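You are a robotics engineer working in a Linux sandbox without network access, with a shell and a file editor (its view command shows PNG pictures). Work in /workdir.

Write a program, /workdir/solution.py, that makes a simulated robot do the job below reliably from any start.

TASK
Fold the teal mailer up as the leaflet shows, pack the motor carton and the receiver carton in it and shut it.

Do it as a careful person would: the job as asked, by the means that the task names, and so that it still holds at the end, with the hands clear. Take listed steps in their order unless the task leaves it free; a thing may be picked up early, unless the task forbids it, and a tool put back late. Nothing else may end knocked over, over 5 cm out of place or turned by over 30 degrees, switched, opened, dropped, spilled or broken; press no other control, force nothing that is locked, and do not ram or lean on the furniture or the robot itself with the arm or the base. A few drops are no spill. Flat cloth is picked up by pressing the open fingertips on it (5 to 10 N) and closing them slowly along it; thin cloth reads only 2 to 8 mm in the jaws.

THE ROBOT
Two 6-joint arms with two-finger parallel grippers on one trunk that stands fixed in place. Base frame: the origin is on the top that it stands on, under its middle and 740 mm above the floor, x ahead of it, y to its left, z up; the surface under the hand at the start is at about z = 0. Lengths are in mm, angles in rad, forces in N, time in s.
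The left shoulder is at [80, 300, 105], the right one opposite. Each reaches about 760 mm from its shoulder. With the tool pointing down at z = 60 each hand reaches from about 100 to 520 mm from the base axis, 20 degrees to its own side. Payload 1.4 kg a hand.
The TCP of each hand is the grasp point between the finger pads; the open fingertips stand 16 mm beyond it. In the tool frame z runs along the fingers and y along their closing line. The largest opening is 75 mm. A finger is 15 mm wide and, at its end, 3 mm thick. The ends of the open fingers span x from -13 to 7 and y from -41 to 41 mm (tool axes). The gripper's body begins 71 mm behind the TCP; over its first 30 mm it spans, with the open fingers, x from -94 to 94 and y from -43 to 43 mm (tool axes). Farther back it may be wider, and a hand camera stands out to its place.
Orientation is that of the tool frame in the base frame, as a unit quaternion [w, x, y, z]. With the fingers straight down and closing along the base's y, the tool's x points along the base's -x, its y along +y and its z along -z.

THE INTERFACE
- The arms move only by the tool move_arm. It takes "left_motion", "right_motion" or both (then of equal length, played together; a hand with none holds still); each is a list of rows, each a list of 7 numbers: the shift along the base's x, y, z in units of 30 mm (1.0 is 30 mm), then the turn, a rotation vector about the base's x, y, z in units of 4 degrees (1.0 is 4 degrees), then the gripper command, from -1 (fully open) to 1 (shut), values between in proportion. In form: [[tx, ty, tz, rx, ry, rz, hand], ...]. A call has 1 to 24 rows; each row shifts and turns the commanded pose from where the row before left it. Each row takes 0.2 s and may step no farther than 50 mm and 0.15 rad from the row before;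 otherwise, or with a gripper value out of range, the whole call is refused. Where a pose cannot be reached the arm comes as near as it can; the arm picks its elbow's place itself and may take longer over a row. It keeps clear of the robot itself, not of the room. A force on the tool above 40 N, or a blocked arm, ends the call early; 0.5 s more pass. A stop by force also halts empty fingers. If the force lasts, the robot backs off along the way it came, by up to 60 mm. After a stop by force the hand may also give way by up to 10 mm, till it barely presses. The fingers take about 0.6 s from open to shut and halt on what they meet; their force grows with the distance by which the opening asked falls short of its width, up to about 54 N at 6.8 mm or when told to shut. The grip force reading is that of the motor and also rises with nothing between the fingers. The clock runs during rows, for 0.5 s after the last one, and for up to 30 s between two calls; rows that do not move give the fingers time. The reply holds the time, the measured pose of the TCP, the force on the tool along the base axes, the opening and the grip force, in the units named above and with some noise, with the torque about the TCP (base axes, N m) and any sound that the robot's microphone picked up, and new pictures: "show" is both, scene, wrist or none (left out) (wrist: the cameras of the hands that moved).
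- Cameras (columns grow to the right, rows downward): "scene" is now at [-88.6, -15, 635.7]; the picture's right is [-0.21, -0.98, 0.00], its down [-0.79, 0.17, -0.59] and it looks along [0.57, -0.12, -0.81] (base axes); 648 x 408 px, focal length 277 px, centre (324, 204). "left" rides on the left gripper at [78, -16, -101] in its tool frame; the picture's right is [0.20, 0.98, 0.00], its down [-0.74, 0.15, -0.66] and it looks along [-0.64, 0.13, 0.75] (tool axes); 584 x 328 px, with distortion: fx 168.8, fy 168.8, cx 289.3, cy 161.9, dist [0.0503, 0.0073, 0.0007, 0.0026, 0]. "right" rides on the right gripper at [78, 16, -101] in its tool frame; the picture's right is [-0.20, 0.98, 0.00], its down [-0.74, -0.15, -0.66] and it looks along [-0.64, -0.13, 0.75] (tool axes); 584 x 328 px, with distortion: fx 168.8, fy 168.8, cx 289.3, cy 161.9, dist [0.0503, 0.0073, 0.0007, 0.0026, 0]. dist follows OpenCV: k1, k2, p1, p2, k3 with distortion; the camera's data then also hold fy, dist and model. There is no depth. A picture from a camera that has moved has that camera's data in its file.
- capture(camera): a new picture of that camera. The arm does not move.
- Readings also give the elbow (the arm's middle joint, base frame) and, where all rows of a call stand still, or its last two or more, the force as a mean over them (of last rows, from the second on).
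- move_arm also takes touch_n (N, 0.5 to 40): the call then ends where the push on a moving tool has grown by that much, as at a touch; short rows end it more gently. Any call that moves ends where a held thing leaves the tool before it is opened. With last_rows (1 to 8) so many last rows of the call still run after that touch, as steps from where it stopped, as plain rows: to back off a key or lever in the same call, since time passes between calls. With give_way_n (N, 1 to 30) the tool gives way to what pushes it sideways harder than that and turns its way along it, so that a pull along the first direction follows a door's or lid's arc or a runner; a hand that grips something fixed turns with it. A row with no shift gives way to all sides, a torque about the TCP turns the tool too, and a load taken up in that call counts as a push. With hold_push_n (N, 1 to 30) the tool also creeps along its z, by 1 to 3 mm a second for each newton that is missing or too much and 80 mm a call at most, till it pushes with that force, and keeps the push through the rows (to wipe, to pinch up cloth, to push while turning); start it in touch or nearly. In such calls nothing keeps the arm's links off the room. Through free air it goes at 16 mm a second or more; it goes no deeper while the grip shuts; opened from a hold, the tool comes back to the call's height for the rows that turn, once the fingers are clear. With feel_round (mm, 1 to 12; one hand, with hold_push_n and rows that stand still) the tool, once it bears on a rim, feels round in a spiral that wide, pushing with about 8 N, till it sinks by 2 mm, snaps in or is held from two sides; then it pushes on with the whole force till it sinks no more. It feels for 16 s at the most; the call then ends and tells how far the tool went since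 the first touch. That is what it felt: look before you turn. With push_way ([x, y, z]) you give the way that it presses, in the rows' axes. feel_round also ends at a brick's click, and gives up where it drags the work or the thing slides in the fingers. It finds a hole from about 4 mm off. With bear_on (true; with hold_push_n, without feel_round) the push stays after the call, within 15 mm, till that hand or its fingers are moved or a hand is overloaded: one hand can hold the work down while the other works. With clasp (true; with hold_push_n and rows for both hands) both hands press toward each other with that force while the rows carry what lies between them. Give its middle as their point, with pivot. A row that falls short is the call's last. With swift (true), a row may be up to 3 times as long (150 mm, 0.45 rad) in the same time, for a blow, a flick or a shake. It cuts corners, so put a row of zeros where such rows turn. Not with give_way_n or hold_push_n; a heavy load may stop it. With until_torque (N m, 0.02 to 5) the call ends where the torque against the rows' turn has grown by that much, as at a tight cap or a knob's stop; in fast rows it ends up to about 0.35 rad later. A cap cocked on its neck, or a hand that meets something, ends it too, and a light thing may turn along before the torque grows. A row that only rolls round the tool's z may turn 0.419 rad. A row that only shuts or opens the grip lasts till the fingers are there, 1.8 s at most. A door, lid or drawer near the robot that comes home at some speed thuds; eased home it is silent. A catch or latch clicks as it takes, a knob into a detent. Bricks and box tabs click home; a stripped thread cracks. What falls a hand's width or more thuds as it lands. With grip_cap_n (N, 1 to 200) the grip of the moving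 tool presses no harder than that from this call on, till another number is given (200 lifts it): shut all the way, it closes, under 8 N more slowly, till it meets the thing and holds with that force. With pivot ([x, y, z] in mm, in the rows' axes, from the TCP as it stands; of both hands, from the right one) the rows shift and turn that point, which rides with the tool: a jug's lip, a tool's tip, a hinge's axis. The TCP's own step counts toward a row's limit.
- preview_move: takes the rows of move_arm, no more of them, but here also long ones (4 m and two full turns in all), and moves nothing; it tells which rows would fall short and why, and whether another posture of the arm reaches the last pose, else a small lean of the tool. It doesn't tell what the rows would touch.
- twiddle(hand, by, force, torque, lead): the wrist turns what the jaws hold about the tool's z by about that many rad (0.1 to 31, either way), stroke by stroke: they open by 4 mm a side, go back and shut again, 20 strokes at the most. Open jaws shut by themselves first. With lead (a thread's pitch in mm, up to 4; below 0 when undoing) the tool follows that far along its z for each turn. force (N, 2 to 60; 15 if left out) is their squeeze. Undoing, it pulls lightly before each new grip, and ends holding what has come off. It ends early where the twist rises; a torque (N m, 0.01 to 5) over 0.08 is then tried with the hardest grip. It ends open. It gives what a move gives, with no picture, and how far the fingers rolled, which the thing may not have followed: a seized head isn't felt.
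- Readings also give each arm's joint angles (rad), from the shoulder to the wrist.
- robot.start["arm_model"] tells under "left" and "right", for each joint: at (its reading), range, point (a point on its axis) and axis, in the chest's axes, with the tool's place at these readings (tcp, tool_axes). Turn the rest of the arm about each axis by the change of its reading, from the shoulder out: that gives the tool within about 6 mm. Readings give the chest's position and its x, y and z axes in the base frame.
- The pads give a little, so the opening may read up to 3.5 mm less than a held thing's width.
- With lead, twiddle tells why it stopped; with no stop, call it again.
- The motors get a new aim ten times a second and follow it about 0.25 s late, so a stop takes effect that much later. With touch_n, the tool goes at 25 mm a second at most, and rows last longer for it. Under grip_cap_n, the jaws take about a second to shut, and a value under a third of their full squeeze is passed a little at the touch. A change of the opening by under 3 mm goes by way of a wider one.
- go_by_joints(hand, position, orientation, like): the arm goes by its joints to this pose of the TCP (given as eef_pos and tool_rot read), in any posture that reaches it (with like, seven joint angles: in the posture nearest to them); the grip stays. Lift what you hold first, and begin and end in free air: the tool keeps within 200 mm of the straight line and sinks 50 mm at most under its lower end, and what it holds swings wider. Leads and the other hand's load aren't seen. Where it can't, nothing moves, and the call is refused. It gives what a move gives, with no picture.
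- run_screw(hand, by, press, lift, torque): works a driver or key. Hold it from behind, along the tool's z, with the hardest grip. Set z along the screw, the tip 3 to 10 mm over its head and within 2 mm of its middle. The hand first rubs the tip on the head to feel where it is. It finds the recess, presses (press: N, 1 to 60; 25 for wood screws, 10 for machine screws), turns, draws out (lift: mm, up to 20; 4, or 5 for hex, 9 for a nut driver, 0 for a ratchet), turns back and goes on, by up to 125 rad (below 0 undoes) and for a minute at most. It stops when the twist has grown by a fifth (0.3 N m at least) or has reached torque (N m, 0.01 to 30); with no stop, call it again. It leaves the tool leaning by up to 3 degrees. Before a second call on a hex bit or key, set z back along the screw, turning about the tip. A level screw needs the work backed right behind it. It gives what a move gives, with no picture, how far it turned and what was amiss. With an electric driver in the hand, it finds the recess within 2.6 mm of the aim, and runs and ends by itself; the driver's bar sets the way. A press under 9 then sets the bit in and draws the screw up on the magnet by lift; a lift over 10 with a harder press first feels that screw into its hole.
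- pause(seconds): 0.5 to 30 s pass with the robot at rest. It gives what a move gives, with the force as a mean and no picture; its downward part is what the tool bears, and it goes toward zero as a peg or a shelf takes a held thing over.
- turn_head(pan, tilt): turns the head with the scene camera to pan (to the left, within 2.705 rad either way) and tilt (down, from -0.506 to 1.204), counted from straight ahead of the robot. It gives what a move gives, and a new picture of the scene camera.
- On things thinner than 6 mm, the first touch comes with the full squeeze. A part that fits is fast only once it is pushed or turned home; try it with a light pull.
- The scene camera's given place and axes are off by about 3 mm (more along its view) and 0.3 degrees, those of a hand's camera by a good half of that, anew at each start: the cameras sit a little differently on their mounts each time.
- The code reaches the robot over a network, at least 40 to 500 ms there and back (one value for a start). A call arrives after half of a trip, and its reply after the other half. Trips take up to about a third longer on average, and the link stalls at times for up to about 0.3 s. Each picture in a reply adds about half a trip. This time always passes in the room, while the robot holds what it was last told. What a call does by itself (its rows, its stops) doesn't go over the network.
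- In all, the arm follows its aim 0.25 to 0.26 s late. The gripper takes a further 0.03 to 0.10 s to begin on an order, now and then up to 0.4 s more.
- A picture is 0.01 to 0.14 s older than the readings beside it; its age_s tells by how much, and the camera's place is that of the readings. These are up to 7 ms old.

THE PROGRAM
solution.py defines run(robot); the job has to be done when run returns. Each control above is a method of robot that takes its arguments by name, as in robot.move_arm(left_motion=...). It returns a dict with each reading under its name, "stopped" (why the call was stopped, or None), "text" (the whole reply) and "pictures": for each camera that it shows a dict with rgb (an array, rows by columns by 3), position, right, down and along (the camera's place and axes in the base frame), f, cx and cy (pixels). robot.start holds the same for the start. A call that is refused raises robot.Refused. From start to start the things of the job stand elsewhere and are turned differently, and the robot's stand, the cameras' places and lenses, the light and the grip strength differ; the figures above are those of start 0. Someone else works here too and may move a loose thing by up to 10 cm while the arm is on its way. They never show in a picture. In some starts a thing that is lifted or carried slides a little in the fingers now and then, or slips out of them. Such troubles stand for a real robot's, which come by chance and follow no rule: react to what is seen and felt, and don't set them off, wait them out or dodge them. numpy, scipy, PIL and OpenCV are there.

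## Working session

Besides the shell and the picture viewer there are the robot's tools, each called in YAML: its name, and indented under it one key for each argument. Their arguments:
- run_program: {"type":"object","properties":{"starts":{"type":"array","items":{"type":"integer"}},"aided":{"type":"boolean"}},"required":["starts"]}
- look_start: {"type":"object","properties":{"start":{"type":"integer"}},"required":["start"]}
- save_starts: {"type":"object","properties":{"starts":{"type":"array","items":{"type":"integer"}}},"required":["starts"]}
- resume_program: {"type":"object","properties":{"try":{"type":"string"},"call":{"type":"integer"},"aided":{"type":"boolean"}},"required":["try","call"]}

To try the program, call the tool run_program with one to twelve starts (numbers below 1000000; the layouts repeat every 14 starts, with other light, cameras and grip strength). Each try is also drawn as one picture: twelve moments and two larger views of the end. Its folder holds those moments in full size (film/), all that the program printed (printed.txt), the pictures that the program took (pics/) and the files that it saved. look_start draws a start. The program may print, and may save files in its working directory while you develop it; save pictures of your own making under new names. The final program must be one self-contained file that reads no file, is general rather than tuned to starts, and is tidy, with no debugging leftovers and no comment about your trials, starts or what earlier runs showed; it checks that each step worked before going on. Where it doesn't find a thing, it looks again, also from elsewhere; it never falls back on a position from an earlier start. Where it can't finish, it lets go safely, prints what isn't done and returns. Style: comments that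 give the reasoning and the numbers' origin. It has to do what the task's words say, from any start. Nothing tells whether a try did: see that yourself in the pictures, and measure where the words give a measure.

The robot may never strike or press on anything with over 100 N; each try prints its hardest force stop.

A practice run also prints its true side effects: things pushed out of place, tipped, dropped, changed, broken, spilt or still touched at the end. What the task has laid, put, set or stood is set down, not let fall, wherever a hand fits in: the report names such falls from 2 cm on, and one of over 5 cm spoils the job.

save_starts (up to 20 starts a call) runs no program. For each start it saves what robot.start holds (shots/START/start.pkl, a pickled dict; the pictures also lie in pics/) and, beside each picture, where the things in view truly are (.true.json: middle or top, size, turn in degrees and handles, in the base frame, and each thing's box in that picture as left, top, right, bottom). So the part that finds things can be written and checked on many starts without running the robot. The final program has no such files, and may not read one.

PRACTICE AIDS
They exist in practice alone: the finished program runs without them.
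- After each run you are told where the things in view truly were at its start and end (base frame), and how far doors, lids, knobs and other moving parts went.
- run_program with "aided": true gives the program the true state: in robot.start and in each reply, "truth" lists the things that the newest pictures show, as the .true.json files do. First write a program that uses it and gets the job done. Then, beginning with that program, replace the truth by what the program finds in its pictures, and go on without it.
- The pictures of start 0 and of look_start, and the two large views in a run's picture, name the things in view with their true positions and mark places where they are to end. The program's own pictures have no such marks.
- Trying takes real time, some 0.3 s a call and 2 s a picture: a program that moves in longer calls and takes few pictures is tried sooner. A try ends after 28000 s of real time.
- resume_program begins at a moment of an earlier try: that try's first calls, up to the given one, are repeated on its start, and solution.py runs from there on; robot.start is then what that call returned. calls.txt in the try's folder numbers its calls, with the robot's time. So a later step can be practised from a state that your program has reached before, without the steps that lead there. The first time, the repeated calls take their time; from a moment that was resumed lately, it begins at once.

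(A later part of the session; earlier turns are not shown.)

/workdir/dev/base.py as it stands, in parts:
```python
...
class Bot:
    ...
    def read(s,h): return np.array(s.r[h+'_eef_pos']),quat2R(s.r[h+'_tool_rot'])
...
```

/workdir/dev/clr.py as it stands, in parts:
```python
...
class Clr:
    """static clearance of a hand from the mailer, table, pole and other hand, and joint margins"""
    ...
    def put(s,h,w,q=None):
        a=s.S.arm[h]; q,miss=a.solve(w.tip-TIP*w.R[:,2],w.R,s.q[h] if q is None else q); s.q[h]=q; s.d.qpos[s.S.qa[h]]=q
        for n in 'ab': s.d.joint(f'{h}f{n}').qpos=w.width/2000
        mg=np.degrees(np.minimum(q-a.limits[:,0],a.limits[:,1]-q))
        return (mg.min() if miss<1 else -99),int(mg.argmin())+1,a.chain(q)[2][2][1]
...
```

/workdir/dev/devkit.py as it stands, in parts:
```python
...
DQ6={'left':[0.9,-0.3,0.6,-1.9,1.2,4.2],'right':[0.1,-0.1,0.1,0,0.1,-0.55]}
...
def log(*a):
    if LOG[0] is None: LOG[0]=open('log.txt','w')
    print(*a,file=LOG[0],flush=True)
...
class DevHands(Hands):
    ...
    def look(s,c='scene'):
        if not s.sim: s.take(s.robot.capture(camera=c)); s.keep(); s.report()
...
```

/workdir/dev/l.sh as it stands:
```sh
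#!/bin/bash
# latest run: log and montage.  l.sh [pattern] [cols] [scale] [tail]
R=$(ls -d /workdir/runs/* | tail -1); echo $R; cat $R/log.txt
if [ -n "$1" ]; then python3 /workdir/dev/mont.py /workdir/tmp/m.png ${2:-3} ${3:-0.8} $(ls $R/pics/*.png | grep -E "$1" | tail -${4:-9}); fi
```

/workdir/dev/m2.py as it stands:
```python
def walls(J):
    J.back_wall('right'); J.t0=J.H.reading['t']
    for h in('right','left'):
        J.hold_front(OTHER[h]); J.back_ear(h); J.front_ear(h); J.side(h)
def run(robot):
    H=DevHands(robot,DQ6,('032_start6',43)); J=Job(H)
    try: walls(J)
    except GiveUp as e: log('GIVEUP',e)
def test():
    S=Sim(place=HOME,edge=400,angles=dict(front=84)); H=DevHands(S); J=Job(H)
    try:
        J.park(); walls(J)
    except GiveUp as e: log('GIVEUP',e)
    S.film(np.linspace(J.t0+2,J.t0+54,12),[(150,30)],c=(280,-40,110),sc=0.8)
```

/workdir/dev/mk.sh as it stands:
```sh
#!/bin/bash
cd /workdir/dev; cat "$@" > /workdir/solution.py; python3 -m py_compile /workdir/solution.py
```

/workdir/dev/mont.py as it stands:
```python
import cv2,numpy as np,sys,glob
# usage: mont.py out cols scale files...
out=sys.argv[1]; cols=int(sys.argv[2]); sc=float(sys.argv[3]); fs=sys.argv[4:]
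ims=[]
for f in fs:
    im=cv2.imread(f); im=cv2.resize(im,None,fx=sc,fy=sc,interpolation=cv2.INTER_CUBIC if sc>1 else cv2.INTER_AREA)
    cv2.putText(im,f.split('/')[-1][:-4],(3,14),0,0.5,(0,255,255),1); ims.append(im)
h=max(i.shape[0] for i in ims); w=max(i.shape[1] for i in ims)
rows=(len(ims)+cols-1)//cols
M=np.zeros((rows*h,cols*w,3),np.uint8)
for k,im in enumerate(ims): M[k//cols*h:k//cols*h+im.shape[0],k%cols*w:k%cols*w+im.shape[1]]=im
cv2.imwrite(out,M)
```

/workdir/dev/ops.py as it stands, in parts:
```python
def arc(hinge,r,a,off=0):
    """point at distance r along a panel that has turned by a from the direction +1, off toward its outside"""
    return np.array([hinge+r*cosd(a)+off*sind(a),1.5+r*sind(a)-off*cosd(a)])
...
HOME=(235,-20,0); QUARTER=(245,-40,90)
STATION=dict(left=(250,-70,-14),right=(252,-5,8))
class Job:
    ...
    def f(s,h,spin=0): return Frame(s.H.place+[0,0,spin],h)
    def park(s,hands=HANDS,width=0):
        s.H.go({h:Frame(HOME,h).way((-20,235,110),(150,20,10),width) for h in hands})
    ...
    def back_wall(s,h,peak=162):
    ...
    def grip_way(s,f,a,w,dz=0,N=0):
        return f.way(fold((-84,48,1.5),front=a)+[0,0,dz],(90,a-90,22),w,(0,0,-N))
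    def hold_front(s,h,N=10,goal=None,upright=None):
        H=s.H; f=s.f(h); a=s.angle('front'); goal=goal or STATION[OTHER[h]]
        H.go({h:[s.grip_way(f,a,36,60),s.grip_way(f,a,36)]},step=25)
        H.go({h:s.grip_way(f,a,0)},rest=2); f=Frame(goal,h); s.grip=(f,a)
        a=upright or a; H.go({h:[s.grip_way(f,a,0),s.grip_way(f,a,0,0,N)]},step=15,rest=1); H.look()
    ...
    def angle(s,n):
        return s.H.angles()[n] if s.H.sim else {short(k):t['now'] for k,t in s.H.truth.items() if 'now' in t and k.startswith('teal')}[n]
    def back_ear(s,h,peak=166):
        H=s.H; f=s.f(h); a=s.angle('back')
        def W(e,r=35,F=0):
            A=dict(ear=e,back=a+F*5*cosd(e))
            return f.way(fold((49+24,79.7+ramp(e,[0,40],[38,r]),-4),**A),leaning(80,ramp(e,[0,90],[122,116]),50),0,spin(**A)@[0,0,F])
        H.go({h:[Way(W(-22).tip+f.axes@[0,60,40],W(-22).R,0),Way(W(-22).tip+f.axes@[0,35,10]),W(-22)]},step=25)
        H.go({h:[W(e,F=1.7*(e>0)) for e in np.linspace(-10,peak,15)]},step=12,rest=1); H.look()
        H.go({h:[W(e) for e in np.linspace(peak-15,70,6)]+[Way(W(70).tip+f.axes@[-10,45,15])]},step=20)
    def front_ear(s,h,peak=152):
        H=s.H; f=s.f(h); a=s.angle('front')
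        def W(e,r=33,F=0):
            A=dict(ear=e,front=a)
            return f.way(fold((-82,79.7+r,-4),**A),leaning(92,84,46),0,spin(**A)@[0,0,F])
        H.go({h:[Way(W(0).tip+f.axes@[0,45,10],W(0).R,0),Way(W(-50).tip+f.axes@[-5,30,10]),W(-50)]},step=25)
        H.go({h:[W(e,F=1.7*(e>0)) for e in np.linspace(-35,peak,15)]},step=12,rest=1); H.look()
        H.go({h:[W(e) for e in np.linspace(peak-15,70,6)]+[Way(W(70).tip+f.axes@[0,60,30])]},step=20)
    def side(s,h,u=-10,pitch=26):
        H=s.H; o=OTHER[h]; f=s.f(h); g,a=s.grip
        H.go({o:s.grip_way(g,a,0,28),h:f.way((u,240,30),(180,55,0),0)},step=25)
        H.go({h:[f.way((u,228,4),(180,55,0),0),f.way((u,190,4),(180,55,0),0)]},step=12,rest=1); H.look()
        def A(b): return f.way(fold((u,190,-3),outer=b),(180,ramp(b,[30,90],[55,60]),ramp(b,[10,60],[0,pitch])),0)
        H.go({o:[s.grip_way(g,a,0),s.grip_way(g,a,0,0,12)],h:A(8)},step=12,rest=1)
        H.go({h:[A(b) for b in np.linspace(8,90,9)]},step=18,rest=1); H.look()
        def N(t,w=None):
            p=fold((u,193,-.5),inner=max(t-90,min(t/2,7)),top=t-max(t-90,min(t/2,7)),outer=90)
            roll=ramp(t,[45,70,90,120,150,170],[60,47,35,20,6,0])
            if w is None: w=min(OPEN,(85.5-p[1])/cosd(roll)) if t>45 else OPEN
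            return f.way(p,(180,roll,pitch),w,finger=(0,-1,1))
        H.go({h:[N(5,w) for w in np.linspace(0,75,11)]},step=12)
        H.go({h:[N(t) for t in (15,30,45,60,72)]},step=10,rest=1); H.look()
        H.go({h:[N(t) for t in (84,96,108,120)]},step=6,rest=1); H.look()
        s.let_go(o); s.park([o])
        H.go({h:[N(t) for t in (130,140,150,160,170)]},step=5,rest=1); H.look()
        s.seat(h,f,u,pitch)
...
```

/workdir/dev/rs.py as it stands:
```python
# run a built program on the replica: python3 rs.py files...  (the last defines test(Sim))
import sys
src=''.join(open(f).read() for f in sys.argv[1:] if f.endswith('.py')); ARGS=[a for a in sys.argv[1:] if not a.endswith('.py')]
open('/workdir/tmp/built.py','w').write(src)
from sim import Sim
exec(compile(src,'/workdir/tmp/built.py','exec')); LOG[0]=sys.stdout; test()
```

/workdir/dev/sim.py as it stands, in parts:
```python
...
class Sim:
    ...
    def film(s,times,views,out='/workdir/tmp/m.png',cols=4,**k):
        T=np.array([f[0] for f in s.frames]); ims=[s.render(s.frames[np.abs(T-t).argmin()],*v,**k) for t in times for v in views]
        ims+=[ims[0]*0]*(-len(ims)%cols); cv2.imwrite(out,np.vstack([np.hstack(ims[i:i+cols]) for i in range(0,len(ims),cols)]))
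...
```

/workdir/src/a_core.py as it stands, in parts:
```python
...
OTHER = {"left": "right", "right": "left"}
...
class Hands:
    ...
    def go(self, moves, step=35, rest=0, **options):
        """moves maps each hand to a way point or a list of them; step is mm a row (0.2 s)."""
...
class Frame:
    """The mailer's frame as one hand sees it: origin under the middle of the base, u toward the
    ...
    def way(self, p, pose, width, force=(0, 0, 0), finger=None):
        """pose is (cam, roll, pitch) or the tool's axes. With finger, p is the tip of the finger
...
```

View /workdir/tmp/m.png

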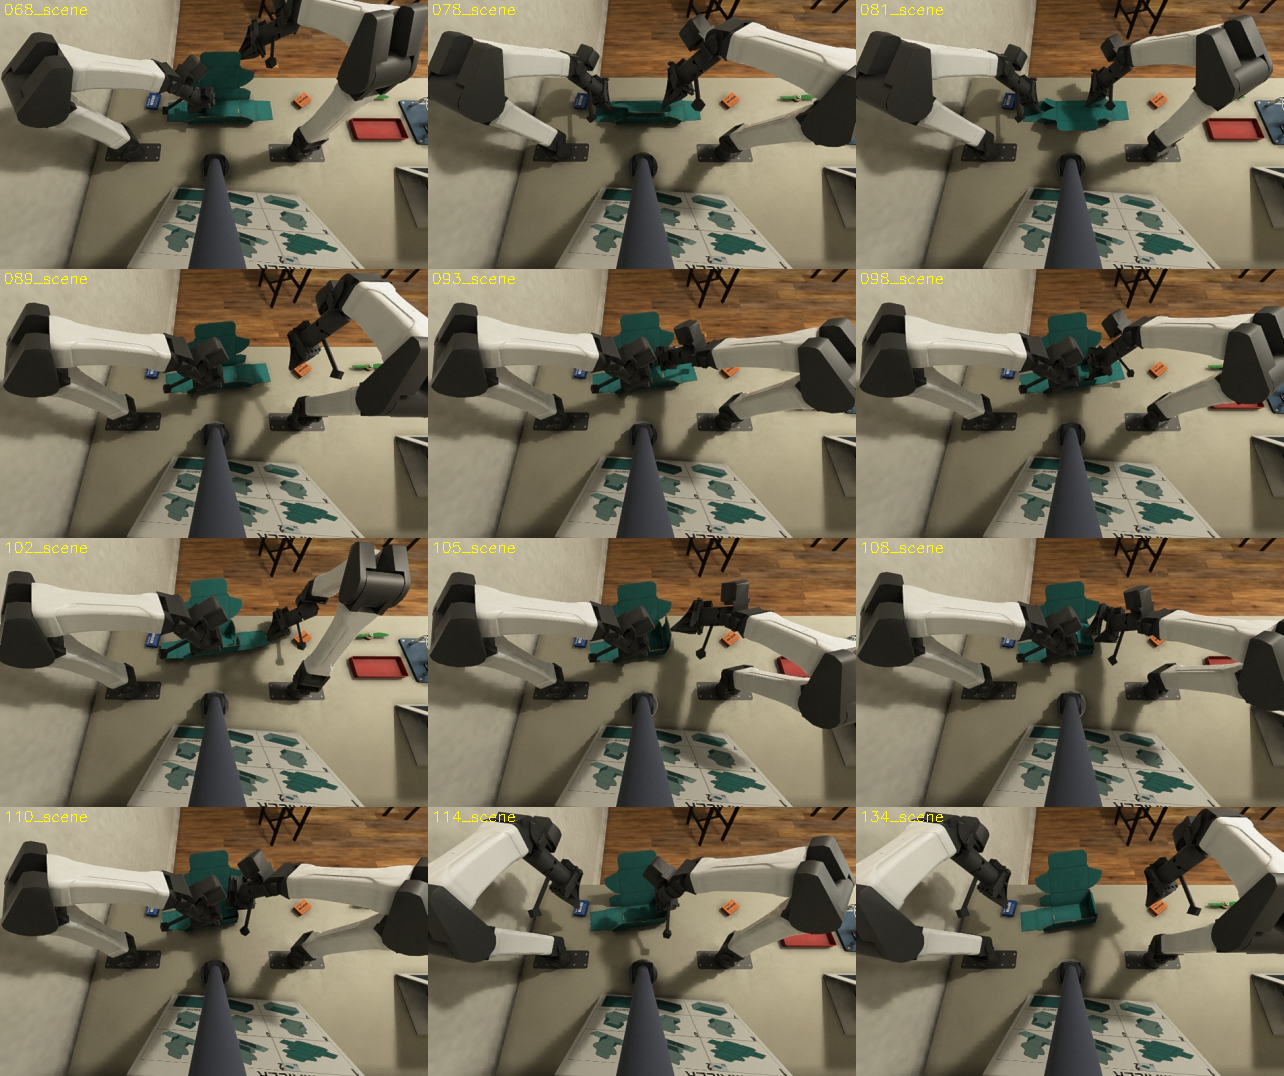

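```bash
cd /workdir/dev; grep '^#' ../runs/048_start6/log.txt | sed -n '20,62p' | cut -c1-120; cat > t.py <<'EOF'
def test():
    C=Clr(); J=Job(None); gn=C.S.gn
    def own(h):
        mujoco.mj_kinematics(C.m,C.d)
        return sorted((round(mujoco.mj_geomDistance(C.m,C.d,gn.index(h+'_'+a),gn.index(h+'_'+b),.2,None)*1000),a,b) for a in('cam','stalk','rail','m5','m6','l4') for b in('l1','l2'))[:3]
    for pl in((250,-70,-14),(249,-66,-13),(258,-66,-14),(260,-70,-12)):
        C.put('right',J.grip_way(Frame(pl,'right'),81,3)); print(pl,own('right'),C.q['right'])
EOF
python3 rs.py ../src/a_core.py devkit.py ops.py clr.py t.py
```

```text
#67 t170.6 r [ 76.  126.4  21.7] err [ 7.7 10.5 -0.8] F [ 0.1 -3.  -2.2] w 0.0
#68 t174.8 r [43.8 51.4 32. ] err [5.4 0.2 3.6] F [ 2.  -1.4 -2.6] w 0.0
#70 t178.3 r [  2.4 145.4  44.4] err [-1.9  0.6 -0.2] F [ 0.6 -0.6 -0.4] w 0.0
#71 t181.3 r [-82.9  99.2  27.2] err [-1.8  1.  -2.2] F [-0.1  0.1  0.1] w 0.0
#72 t185.6 r [-41.4  58.1  37.1] err [-5.8  3.2 -0.3] F [-1.  -3.4 -4.1] w 0.0
#74 t189.3 r [-27.5 159.8  67.7] err [-0.6  1.8 -1.1] F [-0.1 -1.3 -1.6] w 0.0
#75 t193.2 l [-48.4  47.6  64.3] err [-0.4  1.5  0.2] F [ 0.5 -0.5 -0.6] w 2.4
#75 t193.2 r [ -8.1 243.6  28.9] err [ 1.4  0.5 -1.1] F [-0.1  0.6  0.7] w 0.0
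#76 t195.8 r [-10.1 201.6   2.3] err [-0.   4.5 -1.7] F [-0.3 -3.9 -2.1] w 0.0
#78 t198.9 l [-52.7  48.8  33.5] err [-1.8  8.4 -2.6] F [  0.4  -0.8 -13.2] w 2.4
#78 t198.9 r [-10.9 201.9   8.8] err [ 1.5  3.6 -3.1] F [-0.1 -1.7 -0.4] w 0.0
#79 t203.5 r [-12.4  97.5 107.9] err [ 0.   0.9 -0.3] F [ 0.  -1.  -0.6] w 0.0
#81 t207.5 r [-12.2 109.7  78.7] err [ 0.2  0.9 -0. ] F [ 0.5 -1.  -0.1] w 75.1
#82 t210.8 r [-11.3  69.5  60.9] err [ 1.1 -0.9  5.1] F [ 2.1 -4.1 -4.1] w 68.3
#84 t214.3 r [-6.6 63.8 45.6] err [ 5.8 -7.3 10.7] F [ 1.7 -1.5 -5.6] w 49.3
#86 t217.8 l [-48.9  41.7  95.7] err [ 2.   1.2 -0.4] F [-0.4 -0.1  0.3] w 35.4
#87 t220.6 l [ -1.  213.6 109.7] err [-1.5 -0.9 -0.3] F [0.8 0.8 2. ] w 0.0
#88 t223.5 r [-6.6 75.8 28.8] err [ 5.7 -8.4  7.3] F [ 0.4  0.7 -2.3] w 21.4
#91 t227.2 r [-5.2 81.6 28.9] err [ 1.2 -1.4  0.9] F [-0.1  0.2  0. ] w 9.2
#92 t230.0 r [-8.6 81.4  8. ] err [-3.5  1.3 -4. ] F [-0.4  0.5 -5.7] w 9.2
#93 t231.7 r [-7.5 81.1  8.7] err [-2.5  0.9 -3.3] F [-0.4  0.4  2.3] w 9.2
#94 t233.5 r [-5.8 79.9 27.8] err [-0.8 -0.3 -0.2] F [0.1 0.2 0.5] w 15.3
#95 t235.2 r [-7.3 80.1 28.1] err [-1.2 -0.9  0.1] F [ 0.4  0.2 -0.2] w 8.8
#96 t238.0 r [-8.2 82.4 25.3] err [-1.9  0.4 13.3] F [  4.4  -1.7 -18.6] w 8.8
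#97 t239.7 r [-6.8 81.9 26.5] err [-0.5 -0.  14.5] F [  4.3  -1.6 -10.9] w 8.8
#98 t241.8 r [-5.4 80.8 29.8] err [-0.2 -0.3  1.8] F [ 0.4 -0.  -1.3] w 14.6
#99 t243.5 r [-4.7 81.  30.4] err [ 0.4 -0.1  2.4] F [ 0.4 -0.1 -1.3] w 9.9
#100 t246.3 r [-10.8  81.3   5.8] err [-11.2   9.4  -6.2] F [ 0.6 -0.3 -6.1] w 9.9
#101 t247.9 r [-10.9  80.9   7.6] err [-5.4  3.9 -4.4] F [-0.1  0.2  2.6] w 9.9
#102 t249.7 r [-8.4 79.3 28. ] err [-1.9  2.4 -0. ] F [0.1 0.1 0.4] w 14.6
#103 t252.0 r [-18.   81.   78.8] err [-1.5  0.2 -1.2] F [-0.   0.2  0.5] w 29.6
#104 t255.6 r [-9.4 81.9 61.9] err [-2.6  2.4 -2.1] F [  0.1  -0.1 -15.7] w 0.0
#105 t257.8 r [-6.3 80.1 87.8] err [ 0.5  0.6 -2.2] F [-0.6  0.6  1.5] w 0.0
#106 t259.8 r [-71.8 241.6 110.9] err [0.6 1.9 0.9] F [-0.2 -1.2 -3.4] w 0.0
#108 t264.5 r [-53.8  47.7  35.1] err [ 0.7 -0.3 -0.9] F [-0.3  0.3  1. ] w 36.0
#109 t266.3 r [-53.5  47.   34.4] err [ 0.8 -0.  -1.6] F [-0.4  0.4  1.4] w 2.4
(250, -70, -14) [(28, 'cam', 'l1'), (33, 'cam', 'l2'), (45, 'stalk', 'l1')] [ 1.1 -0.4  2.4  0.7  1.6 -0.3]
(249, -66, -13) [(31, 'cam', 'l1'), (35, 'cam', 'l2'), (47, 'stalk', 'l1')] [ 1.1 -0.4  2.4  0.7  1.6 -0.3]
(258, -66, -14) [(0, 'l4', 'l2'), (36, 'cam', 'l1'), (41, 'cam', 'l2')] [ 1.1 -0.3  2.4  0.6  1.6 -0.3]
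(260, -70, -12) [(34, 'cam', 'l1'), (39, 'cam', 'l2'), (51, 'stalk', 'l1')] [ 1.  -0.4  2.4  0.7  1.6 -0.4]
```

```bash
cd /workdir/dev; python3 - <<'EOF'
s=open('ops.py').read()
s=s.replace("    def side(s,h","""    def right_back(s,h,peak=98):
        H=s.H; f=s.f(h); a0=s.angle('back')
        def W(a,out=0):
            u,z=arc(49,150,a,4)
            return f.way((u,50+out,z),(180,60,-5),0)
        H.go({h:[W(a0-14,110),W(a0-14)]},step=25)
        H.go({h:[W(a) for a in np.linspace(a0-14,peak,5)]},step=12,rest=1); H.look()
        H.go({h:[W(76),W(70,110)]},step=20); H.look()
    def side(s,h""")
s=s.replace("(90,a-90,22),w","(90,a-90,17),w").replace("left=(250,-70,-14),right=(252,-5,8)","left=(256,-70,-13),right=(254,-8,8)")
open('ops.py','w').write(s)
open('m2.py','w').write('''def walls(J):
    J.back_wall('right'); J.t0=J.H.reading['t']
    for h in('right','left'):
        J.hold_front(OTHER[h]); J.back_ear(h); J.front_ear(h); J.right_back(h); J.side(h)
def run(robot):
    H=DevHands(robot,DQ6,('048_start6',74)); J=Job(H)
    try:
        J.grip=(Frame((252,-5,8),'left'),81); H.look()
        J.right_back('right'); J.side('right')
        h='left'; J.hold_front(OTHER[h]); J.back_ear(h); J.front_ear(h); J.right_back(h); J.side(h)
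    except GiveUp as e: log('GIVEUP',e)
def test():
    S=Sim(place=HOME,edge=400,angles=dict(front=84)); H=DevHands(S); J=Job(H)
    try:
        J.park(); walls(J)
    except GiveUp as e: log('GIVEUP',e)
    S.film(np.linspace(J.t0+2,J.t0+54,12),[(150,30)],c=(280,-40,110),sc=0.8)
''')
EOF
python3 rs.py ../src/a_core.py devkit.py ops.py m2.py > /workdir/tmp/o.txt 2>&1; grep -v '^#' /workdir/tmp/o.txt | cut -c1-200 | sed -n '24,40p;50,66p'; grep -E 'UNREACH|ELBOW|GIVE' /workdir/tmp/o.txt; ./mk.sh ../src/a_core.py devkit.py ops.py m2.py
```

```text
     [256.2  -3.7   9.9] tilt 0 Rfe=91 | l_pad/front:60 r_pad/Rfe:2
  UNREACH right [ 339.4 -150.8  115.3] 1.1 [0.08, 0.46, 1.49, 1.52, 0.65, -0.86]
GIVEUP unreachable
  UNREACH right [ 339.4 -150.8  115.3] 1.1 [0.08, 0.46, 1.49, 1.52, 0.65, -0.86]
GIVEUP unreachable
```

```bash
cd /workdir/dev; python3 - <<'EOF'
s=open('ops.py').read()
s=s.replace("""u,z=arc(49,150,a,4)
            return f.way((u,50+out,z),(180,60,-5),0)
        H.go({h:[W(a0-14,110),W(a0-14)]},step=25)""","""u,z=arc(49,112,a,5)
            return f.way((u,84+out,z),(180,62,6),0)
        H.go({h:[W(a0,90),W(a0-18,80),W(a0-18)]},step=25)""").replace("np.linspace(a0-14,peak,5)","np.linspace(a0-18,peak,5)").replace("[W(76),W(70,110)]","[W(72),W(70,80),W(90,100)]")
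open('ops.py','w').write(s)
EOF
python3 rs.py ../src/a_core.py devkit.py ops.py m2.py > /workdir/tmp/o.txt 2>&1; grep -v '^#' /workdir/tmp/o.txt | cut -c1-200 | sed -n '24,40p;50,66p'; grep -E 'UNREACH|ELBOW|GIVE' /workdir/tmp/o.txt; ./mk.sh ../src/a_core.py devkit.py ops.py m2.py
```

```text
     [256.2  -3.7   9.9] tilt 0 Rfe=91 | l_pad/front:60 r_pad/Rfe:2
     [256.1  -3.7   9.8] tilt 0  | l_pad/front:60
     [255.2  -4.4   9.2] tilt 3 front=88 back=93 lid=3 Rwing=5 | l_pad/front:60 r_f3/Rwing:0 r_f2/Rwing:1 r_f0/Rwing:0 r_f1/Rwing:0
     [255.2  -4.4   9.2] tilt 0 front=84 back=85 lid=-0 Rwing=-0 | l_pad/front:60 r_f2/Rwing:1
     [254.7  -8.    8.6] tilt 13 front=71 | l_pad/front:60
     [254.3  -5.6   9.1] tilt 11 front=73 back=83 | l_pad/front:60 r_f2/Rin:1
     [254.2  -2.1   9.3] tilt 0 front=84 Rout=8 Rtop=5 Rin=4 | l_pad/front:61 r_f2/Rin:1 r_f1/Rin:2
     [253.7  -2.3   9. ] tilt 0 Rbe=88 Rout=83 Rtop=7 Rin=6 | l_pad/front:60 r_f1/Rin:1 r_pad/Rin:1
     [253.7  -2.2   9. ] tilt 0 Rout=85 | l_pad/front:60 r_pad/Rin:1
     [254.2  -1.5   9.3] tilt 0 back=85 Rfe=93 Rbe=92 Rout=91 Rtop=52 Rin=13 | l_pad/front:60 r_pad/Rin:2 r_pad/Rout:3
     [254.3  -1.3   9.5] tilt 0 Rbe=90 Rtop=95 Rin=15 | l_pad/front:60 r_pad/Rin:2 r_pad/Rout:6
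     [254.3  -1.3   9.5] tilt 0 Rfe=90 | l_pad/front:60 r_pad/Rin:2 r_pad/Rout:1
     [254.3  -1.2   9.5] tilt 0  | r_pad/Rin:2 r_pad/Rout:1
     [254.3   5.2   8.9] tilt 0 front=86 back=87 Rtop=101 Rin=63 | r_pad/Rin:4 r_pad/Rout:6
     [254.2  -3.8   9.4] tilt 0 front=85 Rtop=90 Rin=90 | r_pad/Rin:8 r_pad/Rout:6 click R:1
     [254.1  -5.6   9.5] tilt 0  | r_pad/Rin:4 r_pad/Rout:4
grip None
     [254.7 -78.9 -15.1] tilt 0 Lfe=154 | r_pad/front:60 l_f0/Lfe:1 l_pad/Lfe:4
     [254.4 -78.8 -14.9] tilt 0 Lfe=89 | l_pad/Lfe:2 r_pad/front:60
     [254.1 -78.8 -14.6] tilt 0  | r_pad/front:60
     [253.2 -78.1 -14. ] tilt 4 front=89 back=92 lid=3 Lwing=5 | r_pad/front:60 l_f2/Lwing:1 l_f3/Lwing:0 l_f0/Lwing:0 l_f1/Lwing:0
     [253.2 -78.  -13.8] tilt 0 front=84 back=86 lid=-0 Lwing=-0 | l_f2/Lwing:1 r_pad/front:60 l_f3/Lwing:0
     [257.5 -70.3 -13.8] tilt 2  | r_pad/front:60
     [257.2 -71.2 -14. ] tilt 2 front=83 | r_pad/front:60 l_f2/Lin:0
     [254.9 -75.6 -14.2] tilt 0 front=84 Lout=10 Ltop=6 Lin=5 | l_f2/Lin:1 r_pad/front:60 l_f1/Lin:1
     [254.3 -75.3 -13.8] tilt 0 back=85 Lbe=88 Lout=86 | l_f1/Lin:1 r_pad/front:60 l_pad/Lin:1
     [254.4 -75.5 -13.9] tilt 0 Lout=87 Ltop=8 Lin=8 | l_pad/Lin:1 r_pad/front:60
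     [255.6 -78.6 -15.1] tilt 0 Lfe=94 Lbe=93 Lout=91 Ltop=51 Lin=13 | l_pad/Lin:2 r_pad/front:60 l_pad/Lout:5
     [255.5 -78.8 -15.1] tilt 0 Lfe=91 Lbe=90 Ltop=94 | l_pad/Lout:5 l_pad/Lin:2 r_pad/front:60
     [255.5 -79.  -15.1] tilt 0  | l_pad/Lout:2 l_pad/Lin:2 r_pad/front:60
     [255.5 -79.1 -15.1] tilt 0  | l_pad/Lout:2 l_pad/Lin:2
     [253.4 -88.  -15. ] tilt 0 front=87 back=87 Lfe=89 Lout=89 Ltop=101 Lin=61 | l_pad/Lout:6 l_pad/Lin:4
     [256.  -81.4 -14.1] tilt 0 front=85 Ltop=90 Lin=90 | l_pad/Lout:8 l_pad/Lin:8 click L:1
     [256.  -78.4 -14.3] tilt 0  | l_pad/Lout:5 l_pad/Lin:4
```

resume_program:
  try: "048_start6"
  call: 74
  aided: true

```text
start 6: the program ran to its end; ended at 282 s after 39 calls; force stops 0; side effects: spares box is still touched; spares box right side is still touched; spares box right inner is still touched; picture: runs/049_start6/film.png
truly, at the start (base frame, mm): teal mailer middle [261.0, -83.0, 2.0], turned 99.0 degrees; motor carton middle [277.0, -357.0, 10.0], turned -53.0 degrees; teal mailer inside top [257.0, -84.0, 3.0], turned 99.0 degrees; receiver carton middle [250.0, 218.0, 9.0], turned -4.0 degrees; teal mailer left inner wall middle [288.0, -262.0, 2.0], turned to -0.0 degrees (shut 90.0, open 0.0); teal mailer left front ear middle [353.0, -171.0, 2.0], turned to -0.0 degrees (shut 90.0, open 0.0); teal mailer left wall top middle [283.0, -229.0, 2.0], turned to -0.0 degrees (shut 90.0, open 0.0); teal mailer left outer wall middle [278.0, -196.0, 2.0], turned to -0.0 degrees (shut 90.0, open 0.0); teal mailer left back ear middle [199.0, -195.0, 2.0], turned to 0.0 degrees (shut 90.0, open 0.0); teal mailer front wall middle [339.0, -71.0, 2.0], turned to 0.0 degrees (shut 90.0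, open 0.0); teal mailer right inner wall middle [233.0, 96.0, 2.0], turned to -0.0 degrees (shut 90.0, open 0.0); teal mailer right front ear middle [322.0, 29.0, 2.0], turned to -0.0 degrees (shut 90.0, open 0.0); teal mailer right wall top middle [238.0, 63.0, 2.0], turned to -0.0 degrees (shut 90.0, open 0.0); teal mailer left lid wing middle [120.0, -200.0, 2.0], turned to 0.0 degrees (shut 90.0, open 0.0); teal mailer back wall middle [182.0, -95.0, 2.0], turned to -0.0 degrees (shut 90.0, open 0.0); teal mailer right outer wall middle [243.0, 30.0, 2.0], turned to -0.0 degrees (shut 90.0, open 0.0)
truly, at the end (base frame, mm): teal mailer middle [109.0, -197.0, 55.0], turned -21.0 degrees; motor carton middle [277.0, -357.0, 10.0], turned -53.0 degrees; teal mailer inside top [111.0, -193.0, 56.0], turned -21.0 degrees; receiver carton middle [274.0, 252.0, 9.0], turned -6.0 degrees; teal mailer right front ear middle [174.0, -253.0, 93.0], turned to 89.5 degrees (shut 90.0, open 0.0); teal mailer right wall top middle [188.0, -217.0, 117.0], turned to 53.1 degrees (shut 90.0, open 0.0); teal mailer right inner wall middle [179.0, -218.0, 90.0], turned to 115.8 degrees (shut 90.0, open 0.0); teal mailer right outer wall middle [189.0, -222.0, 85.0], turned to 89.9 degrees (shut 90.0, open 0.0); teal mailer right back ear middle [199.0, -188.0, 82.0], turned to 89.5 degrees (shut 90.0, open 0.0); teal mailer front wall middle [91.0, -245.0, 93.0], turned to 75.7 degrees (shut 90.0, open 0.0); teal mailer right lid wing middle [230.0, -146.0, 146.0], turned to 1.3 degrees (shut 90.0, open 0.0); teal mailer back wall middle [131.0, -140.0, 75.0], turned to 76.0 degrees (shut 90.0, open 0.0); teal mailer lid middle [143.0, -112.0, 147.0], turned to -0.7 degrees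 (shut 90.0, open 0.0); teal mailer left front ear middle [-5.0, -213.0, 91.0], turned to -13.3 degrees (shut 90.0, open 0.0); teal mailer tuck flap middle [154.0, -84.0, 215.0], turned to 1.0 degrees (shut 90.0, open 0.0); teal mailer left back ear middle [38.0, -101.0, 73.0], turned to -10.4 degrees (shut 90.0, open 0.0)
truly, parts that move: teal mailer left inner wall turns from 90 (shut) to 0 (open) degrees: -0 at the start, -0.1 to -0 on the way, 0 at the end; teal mailer left front ear turns from 90 (shut) to 0 (open) degrees: -0 at the start, -13.5 to -0 on the way, -13.3 at the end; teal mailer left wall top turns from 90 (shut) to 0 (open) degrees: -0 at the start, -0 to 1.5 on the way, 0.4 at the end; teal mailer left outer wall turns from 90 (shut) to 0 (open) degrees: -0 at the start, -1 to 1 on the way, -1 at the end; teal mailer left back ear turns from 90 (shut) to 0 (open) degrees: 0 at the start, -22.5 to 0.4 on the way, -10.4 at the end; teal mailer front wall turns from 90 (shut) to 0 (open) degrees: 0 at the start, 0 to 84.3 on the way, 75.7 at the end; teal mailer right inner wall turns from 90 (shut) to 0 (open) degrees: -0 at the start, -0 to 115.8 on the way, 115.8 at the end; teal mailer right front ear turns from 90 (shut) to 0 (open) degrees: -0 at the start, -13.5 to 155 on the way, 89.5 at the end
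```

```bash
cd /workdir/dev; ./l.sh scene 3 0.66 12 | grep -v '^#' | cut -c1-220 | uniq
```

```text
/workdir/runs/049_start6
     [247.  -6.   9.] tilt 0 back=68 front=81 Lbe=-10 Lfe=-13 Rbe=84 Rfe=83 
     [247.  -6.   9.] tilt 0  
     [247.  -6.   9.] tilt 4 back=93 front=84 lid=3 Rwing=5 
     [247.  -6.   9.] tilt 3  
     [247.  -6.   9.] tilt 0 back=83 front=81 lid=1 Rwing=2 
     [247.  -6.   9.] tilt 0  
     [248.  -1.   9.] tilt 9 back=81 front=72 Rout=3 
     [247.   5.   9.] tilt 9 Rout=5 
     [247.   5.   9.] tilt 9  
     [247.   8.  10.] tilt 0 front=80 Rin=3 Rout=3 Rtop=3 
     [247.   8.  10.] tilt 0 Rbe=86 Rfe=86 Rin=7 Rout=76 Rtop=8 
     [247.   8.  10.] tilt 0  
     [247.   8.  10.] tilt 0 Rbe=88 Rfe=88 Rin=4 Rout=83 Rtop=4 
     [247.   8.   9.] tilt 0 Rbe=93 Rfe=93 Rin=12 Rout=91 Rtop=45 
     [247.   8.   9.] tilt 0  
     [247.   8.   9.] tilt 0 Rbe=90 Rfe=90 Rin=40 Rtop=71 
     [247.   8.   9.] tilt 0  
     [247.   7.   9.] tilt 0  
     [246.   0.  10.] tilt 0 Rin=97 
     [246.   0.  10.] tilt 0  
     [245.  -4.   9.] tilt 0 Rin=110 
     [243.  -8.   9.] tilt 0 Rin=108 
grip 4.7
     [244.  -8.   9.] tilt 0  
     [245.  -9.   9.] tilt 13 Rtop=67 
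     [245.  -6.   9.] tilt 12 Rin=111 Rtop=69 
     [243.  -9.  10.] tilt 0  
grip 15.4
     [244.  -8.  10.] tilt 0  
     [246.  -9.  10.] tilt 12 Rin=108 Rtop=66 
     [246.  -8.  10.] tilt 12 Rin=110 
     [242. -13.  10.] tilt 0 Rin=112 
grip 5.6
     [246.  -8.   9.] tilt 1  
     [248.  -8.   9.] tilt 10 Rin=109 Rtop=65 
     [235. -24.  13.] tilt 19 back=80 Rin=101 Rout=89 Rtop=58 
     [225. -33.   9.] tilt 20 lid=-0 Rin=115 Rtop=65 
     [248.  -7.   9.] tilt 16  
     [ 182. -186.   29.] tilt 34  
  TEXT ["right hand out of reach, approached as far as the arm can: row 17 (row 17: the arm would meet the robot's body; short by 8.0 mm and 0.0 rad)", 'the right upper arm leant on something, up to 8 N', 'stopped in row
GIVEUP stopped in row 17 (right hand): the arm was blocked (upper arm on something outside); the commanded pose is now the measured one
```

View /workdir/runs/049_start6/film.png

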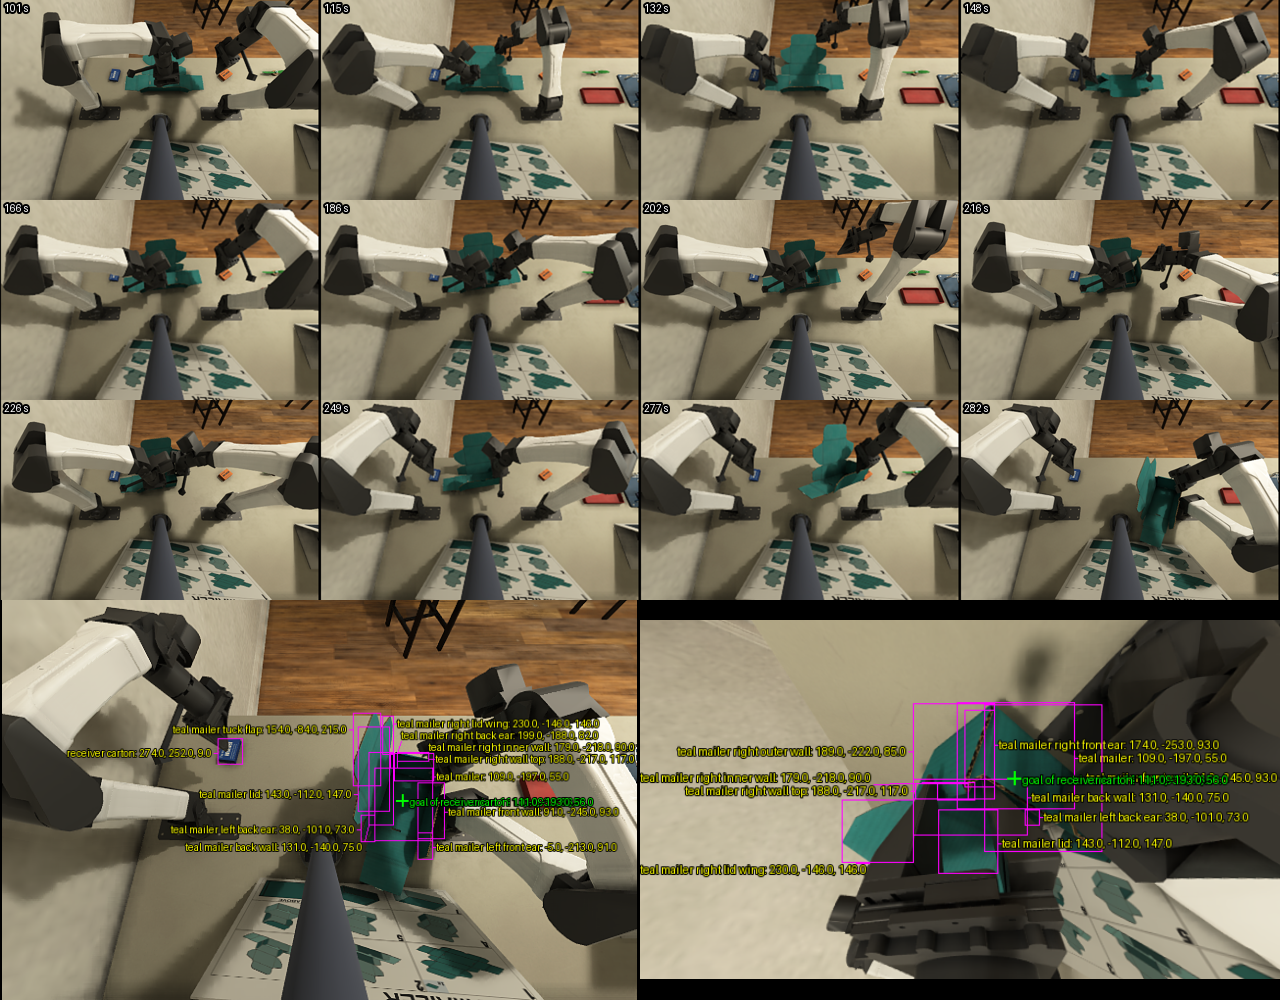

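```bash
cd /workdir/dev; cat ../runs/049_start6/log.txt | sed -n '12,64p' | cut -c1-130
```

```text
     [248.  -1.   9.] tilt 9 back=81 front=72 Rout=3 
#82 t207.3 r [-12.4 207.8   2.3] err [-0.7  6.9 -1.7] F [ 0.1 -5.8 -3.1] w 0.0
     [247.   5.   9.] tilt 9 Rout=5 
     [247.   5.   9.] tilt 9  
#84 t210.4 l [-53.1  51.1  34.1] err [-3.  14.9 -2. ] F [  0.8  -1.3 -14.6] w 2.4
#84 t210.4 r [-16.1 208.2   8.5] err [-0.4  5.1 -3.4] F [ 0.3 -3.  -0.8] w 0.0
     [247.   8.  10.] tilt 0 front=80 Rin=3 Rout=3 Rtop=3 
#85 t215.1 r [-13.9 102.7 109.5] err [0.1 1.3 1.3] F [ 1.3 -2.5 -0.2] w 0.0
     [247.   8.  10.] tilt 0 Rbe=86 Rfe=86 Rin=7 Rout=76 Rtop=8 
     [247.   8.  10.] tilt 0  
#87 t218.9 r [-13.5 115.6  78.5] err [ 0.7  2.  -0.2] F [ 2.  -4.2 -1.5] w 75.1
     [247.   8.  10.] tilt 0 Rbe=88 Rfe=88 Rin=4 Rout=83 Rtop=4 
#88 t222.2 r [-10.7  74.6  62.9] err [ 1.4 -1.   7.1] F [ 4.1 -8.1 -7.7] w 68.3
     [247.   8.   9.] tilt 0 Rbe=93 Rfe=93 Rin=12 Rout=91 Rtop=45 
     [247.   8.   9.] tilt 0  
#90 t225.8 r [-4.6 65.4 45.9] err [  7.6 -10.8  11.1] F [ 0.7  0.2 -3. ] w 49.6
     [247.   8.   9.] tilt 0 Rbe=90 Rfe=90 Rin=40 Rtop=71 
     [247.   8.   9.] tilt 0  
#92 t229.2 l [-49.2  38.1  97. ] err [1.4 1.8 0.9] F [-0.  -0.5 -0.8] w 36.4
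     [247.   7.   9.] tilt 0  
#93 t232.1 l [ -0.2 208.4 108.5] err [-1.2 -2.  -1.5] F [1.1 1.6 4. ] w 0.0
#94 t234.9 r [-6.6 76.2 25.4] err [ 4.8 -6.1  3.9] F [-0.4  0.8 -0.8] w 18.4
     [246.   0.  10.] tilt 0 Rin=97 
     [246.   0.  10.] tilt 0  
#96 t237.4 r [-5.9 82.  26.5] err [-1.6 -0.3 -1.5] F [-0.2  0.4  0.7] w 9.2
     [245.  -4.   9.] tilt 0 Rin=110 
#97 t240.1 r [-7.7 81.7  6.6] err [-6.   3.1 -5.4] F [-0.3  0.4 -5.4] w 9.5
     [243.  -8.   9.] tilt 0 Rin=108 
grip 4.7
#98 t241.7 r [-7.7 81.3  7.1] err [-5.   2.8 -4.9] F [-0.2  0.4  3. ] w 9.2
     [244.  -8.   9.] tilt 0  
#99 t248.6 r [-6.7 77.5 26.6] err [-3.1  0.2 -1.4] F [0.5 0.2 0.5] w 15.0
     [245.  -9.   9.] tilt 13 Rtop=67 
#100 t250.4 r [-7.  80.4 26.7] err [-3.   0.1 -1.3] F [0.5 0.2 0.5] w 8.8
     [245.  -6.   9.] tilt 12 Rin=111 Rtop=69 
#101 t253.3 r [-12.   81.8   7.7] err [-9.1  4.2 -4.3] F [ 0.8  0.2 -6.9] w 8.8
     [243.  -9.  10.] tilt 0  
grip 15.4
#102 t254.9 r [-10.9  81.8   8.8] err [-6.8  3.3 -3.2] F [0.8 0.1 1.1] w 8.8
     [244.  -8.  10.] tilt 0  
#103 t256.6 r [-9.4 78.8 27.4] err [-3.5  1.7 -0.6] F [0.7 0.  0. ] w 15.0
     [246.  -9.  10.] tilt 12 Rin=108 Rtop=66 
#104 t258.9 r [-9.4 79.9 27.4] err [-3.3  1.8 -0.6] F [ 0.7 -0.   0. ] w 13.3
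     [246.  -8.  10.] tilt 12 Rin=110 
#105 t261.7 r [-14.   82.1   6.4] err [-12.7   8.3  -5.6] F [ 1.3 -0.3 -7. ] w 9.5
     [242. -13.  10.] tilt 0 Rin=112 
grip 5.6
#106 t263.3 r [-12.2  81.1   8. ] err [-7.5  2.9 -4. ] F [0.8 0.2 1.3] w 9.2
     [246.  -8.   9.] tilt 1  
#107 t265.0 r [-9.8 78.8 26.7] err [-3.2  0.9 -1.3] F [0.4 0.2 0.8] w 15.3
     [248.  -8.   9.] tilt 10 Rin=109 Rtop=65 
#108 t268.4 r [-7.4 68.2 77.5] err [-1.4  1.4 -2.5] F [-0.2 -0.   1.5] w 29.6
     [235. -24.  13.] tilt 19 back=80 Rin=101 Rout=89 Rtop=58 
```

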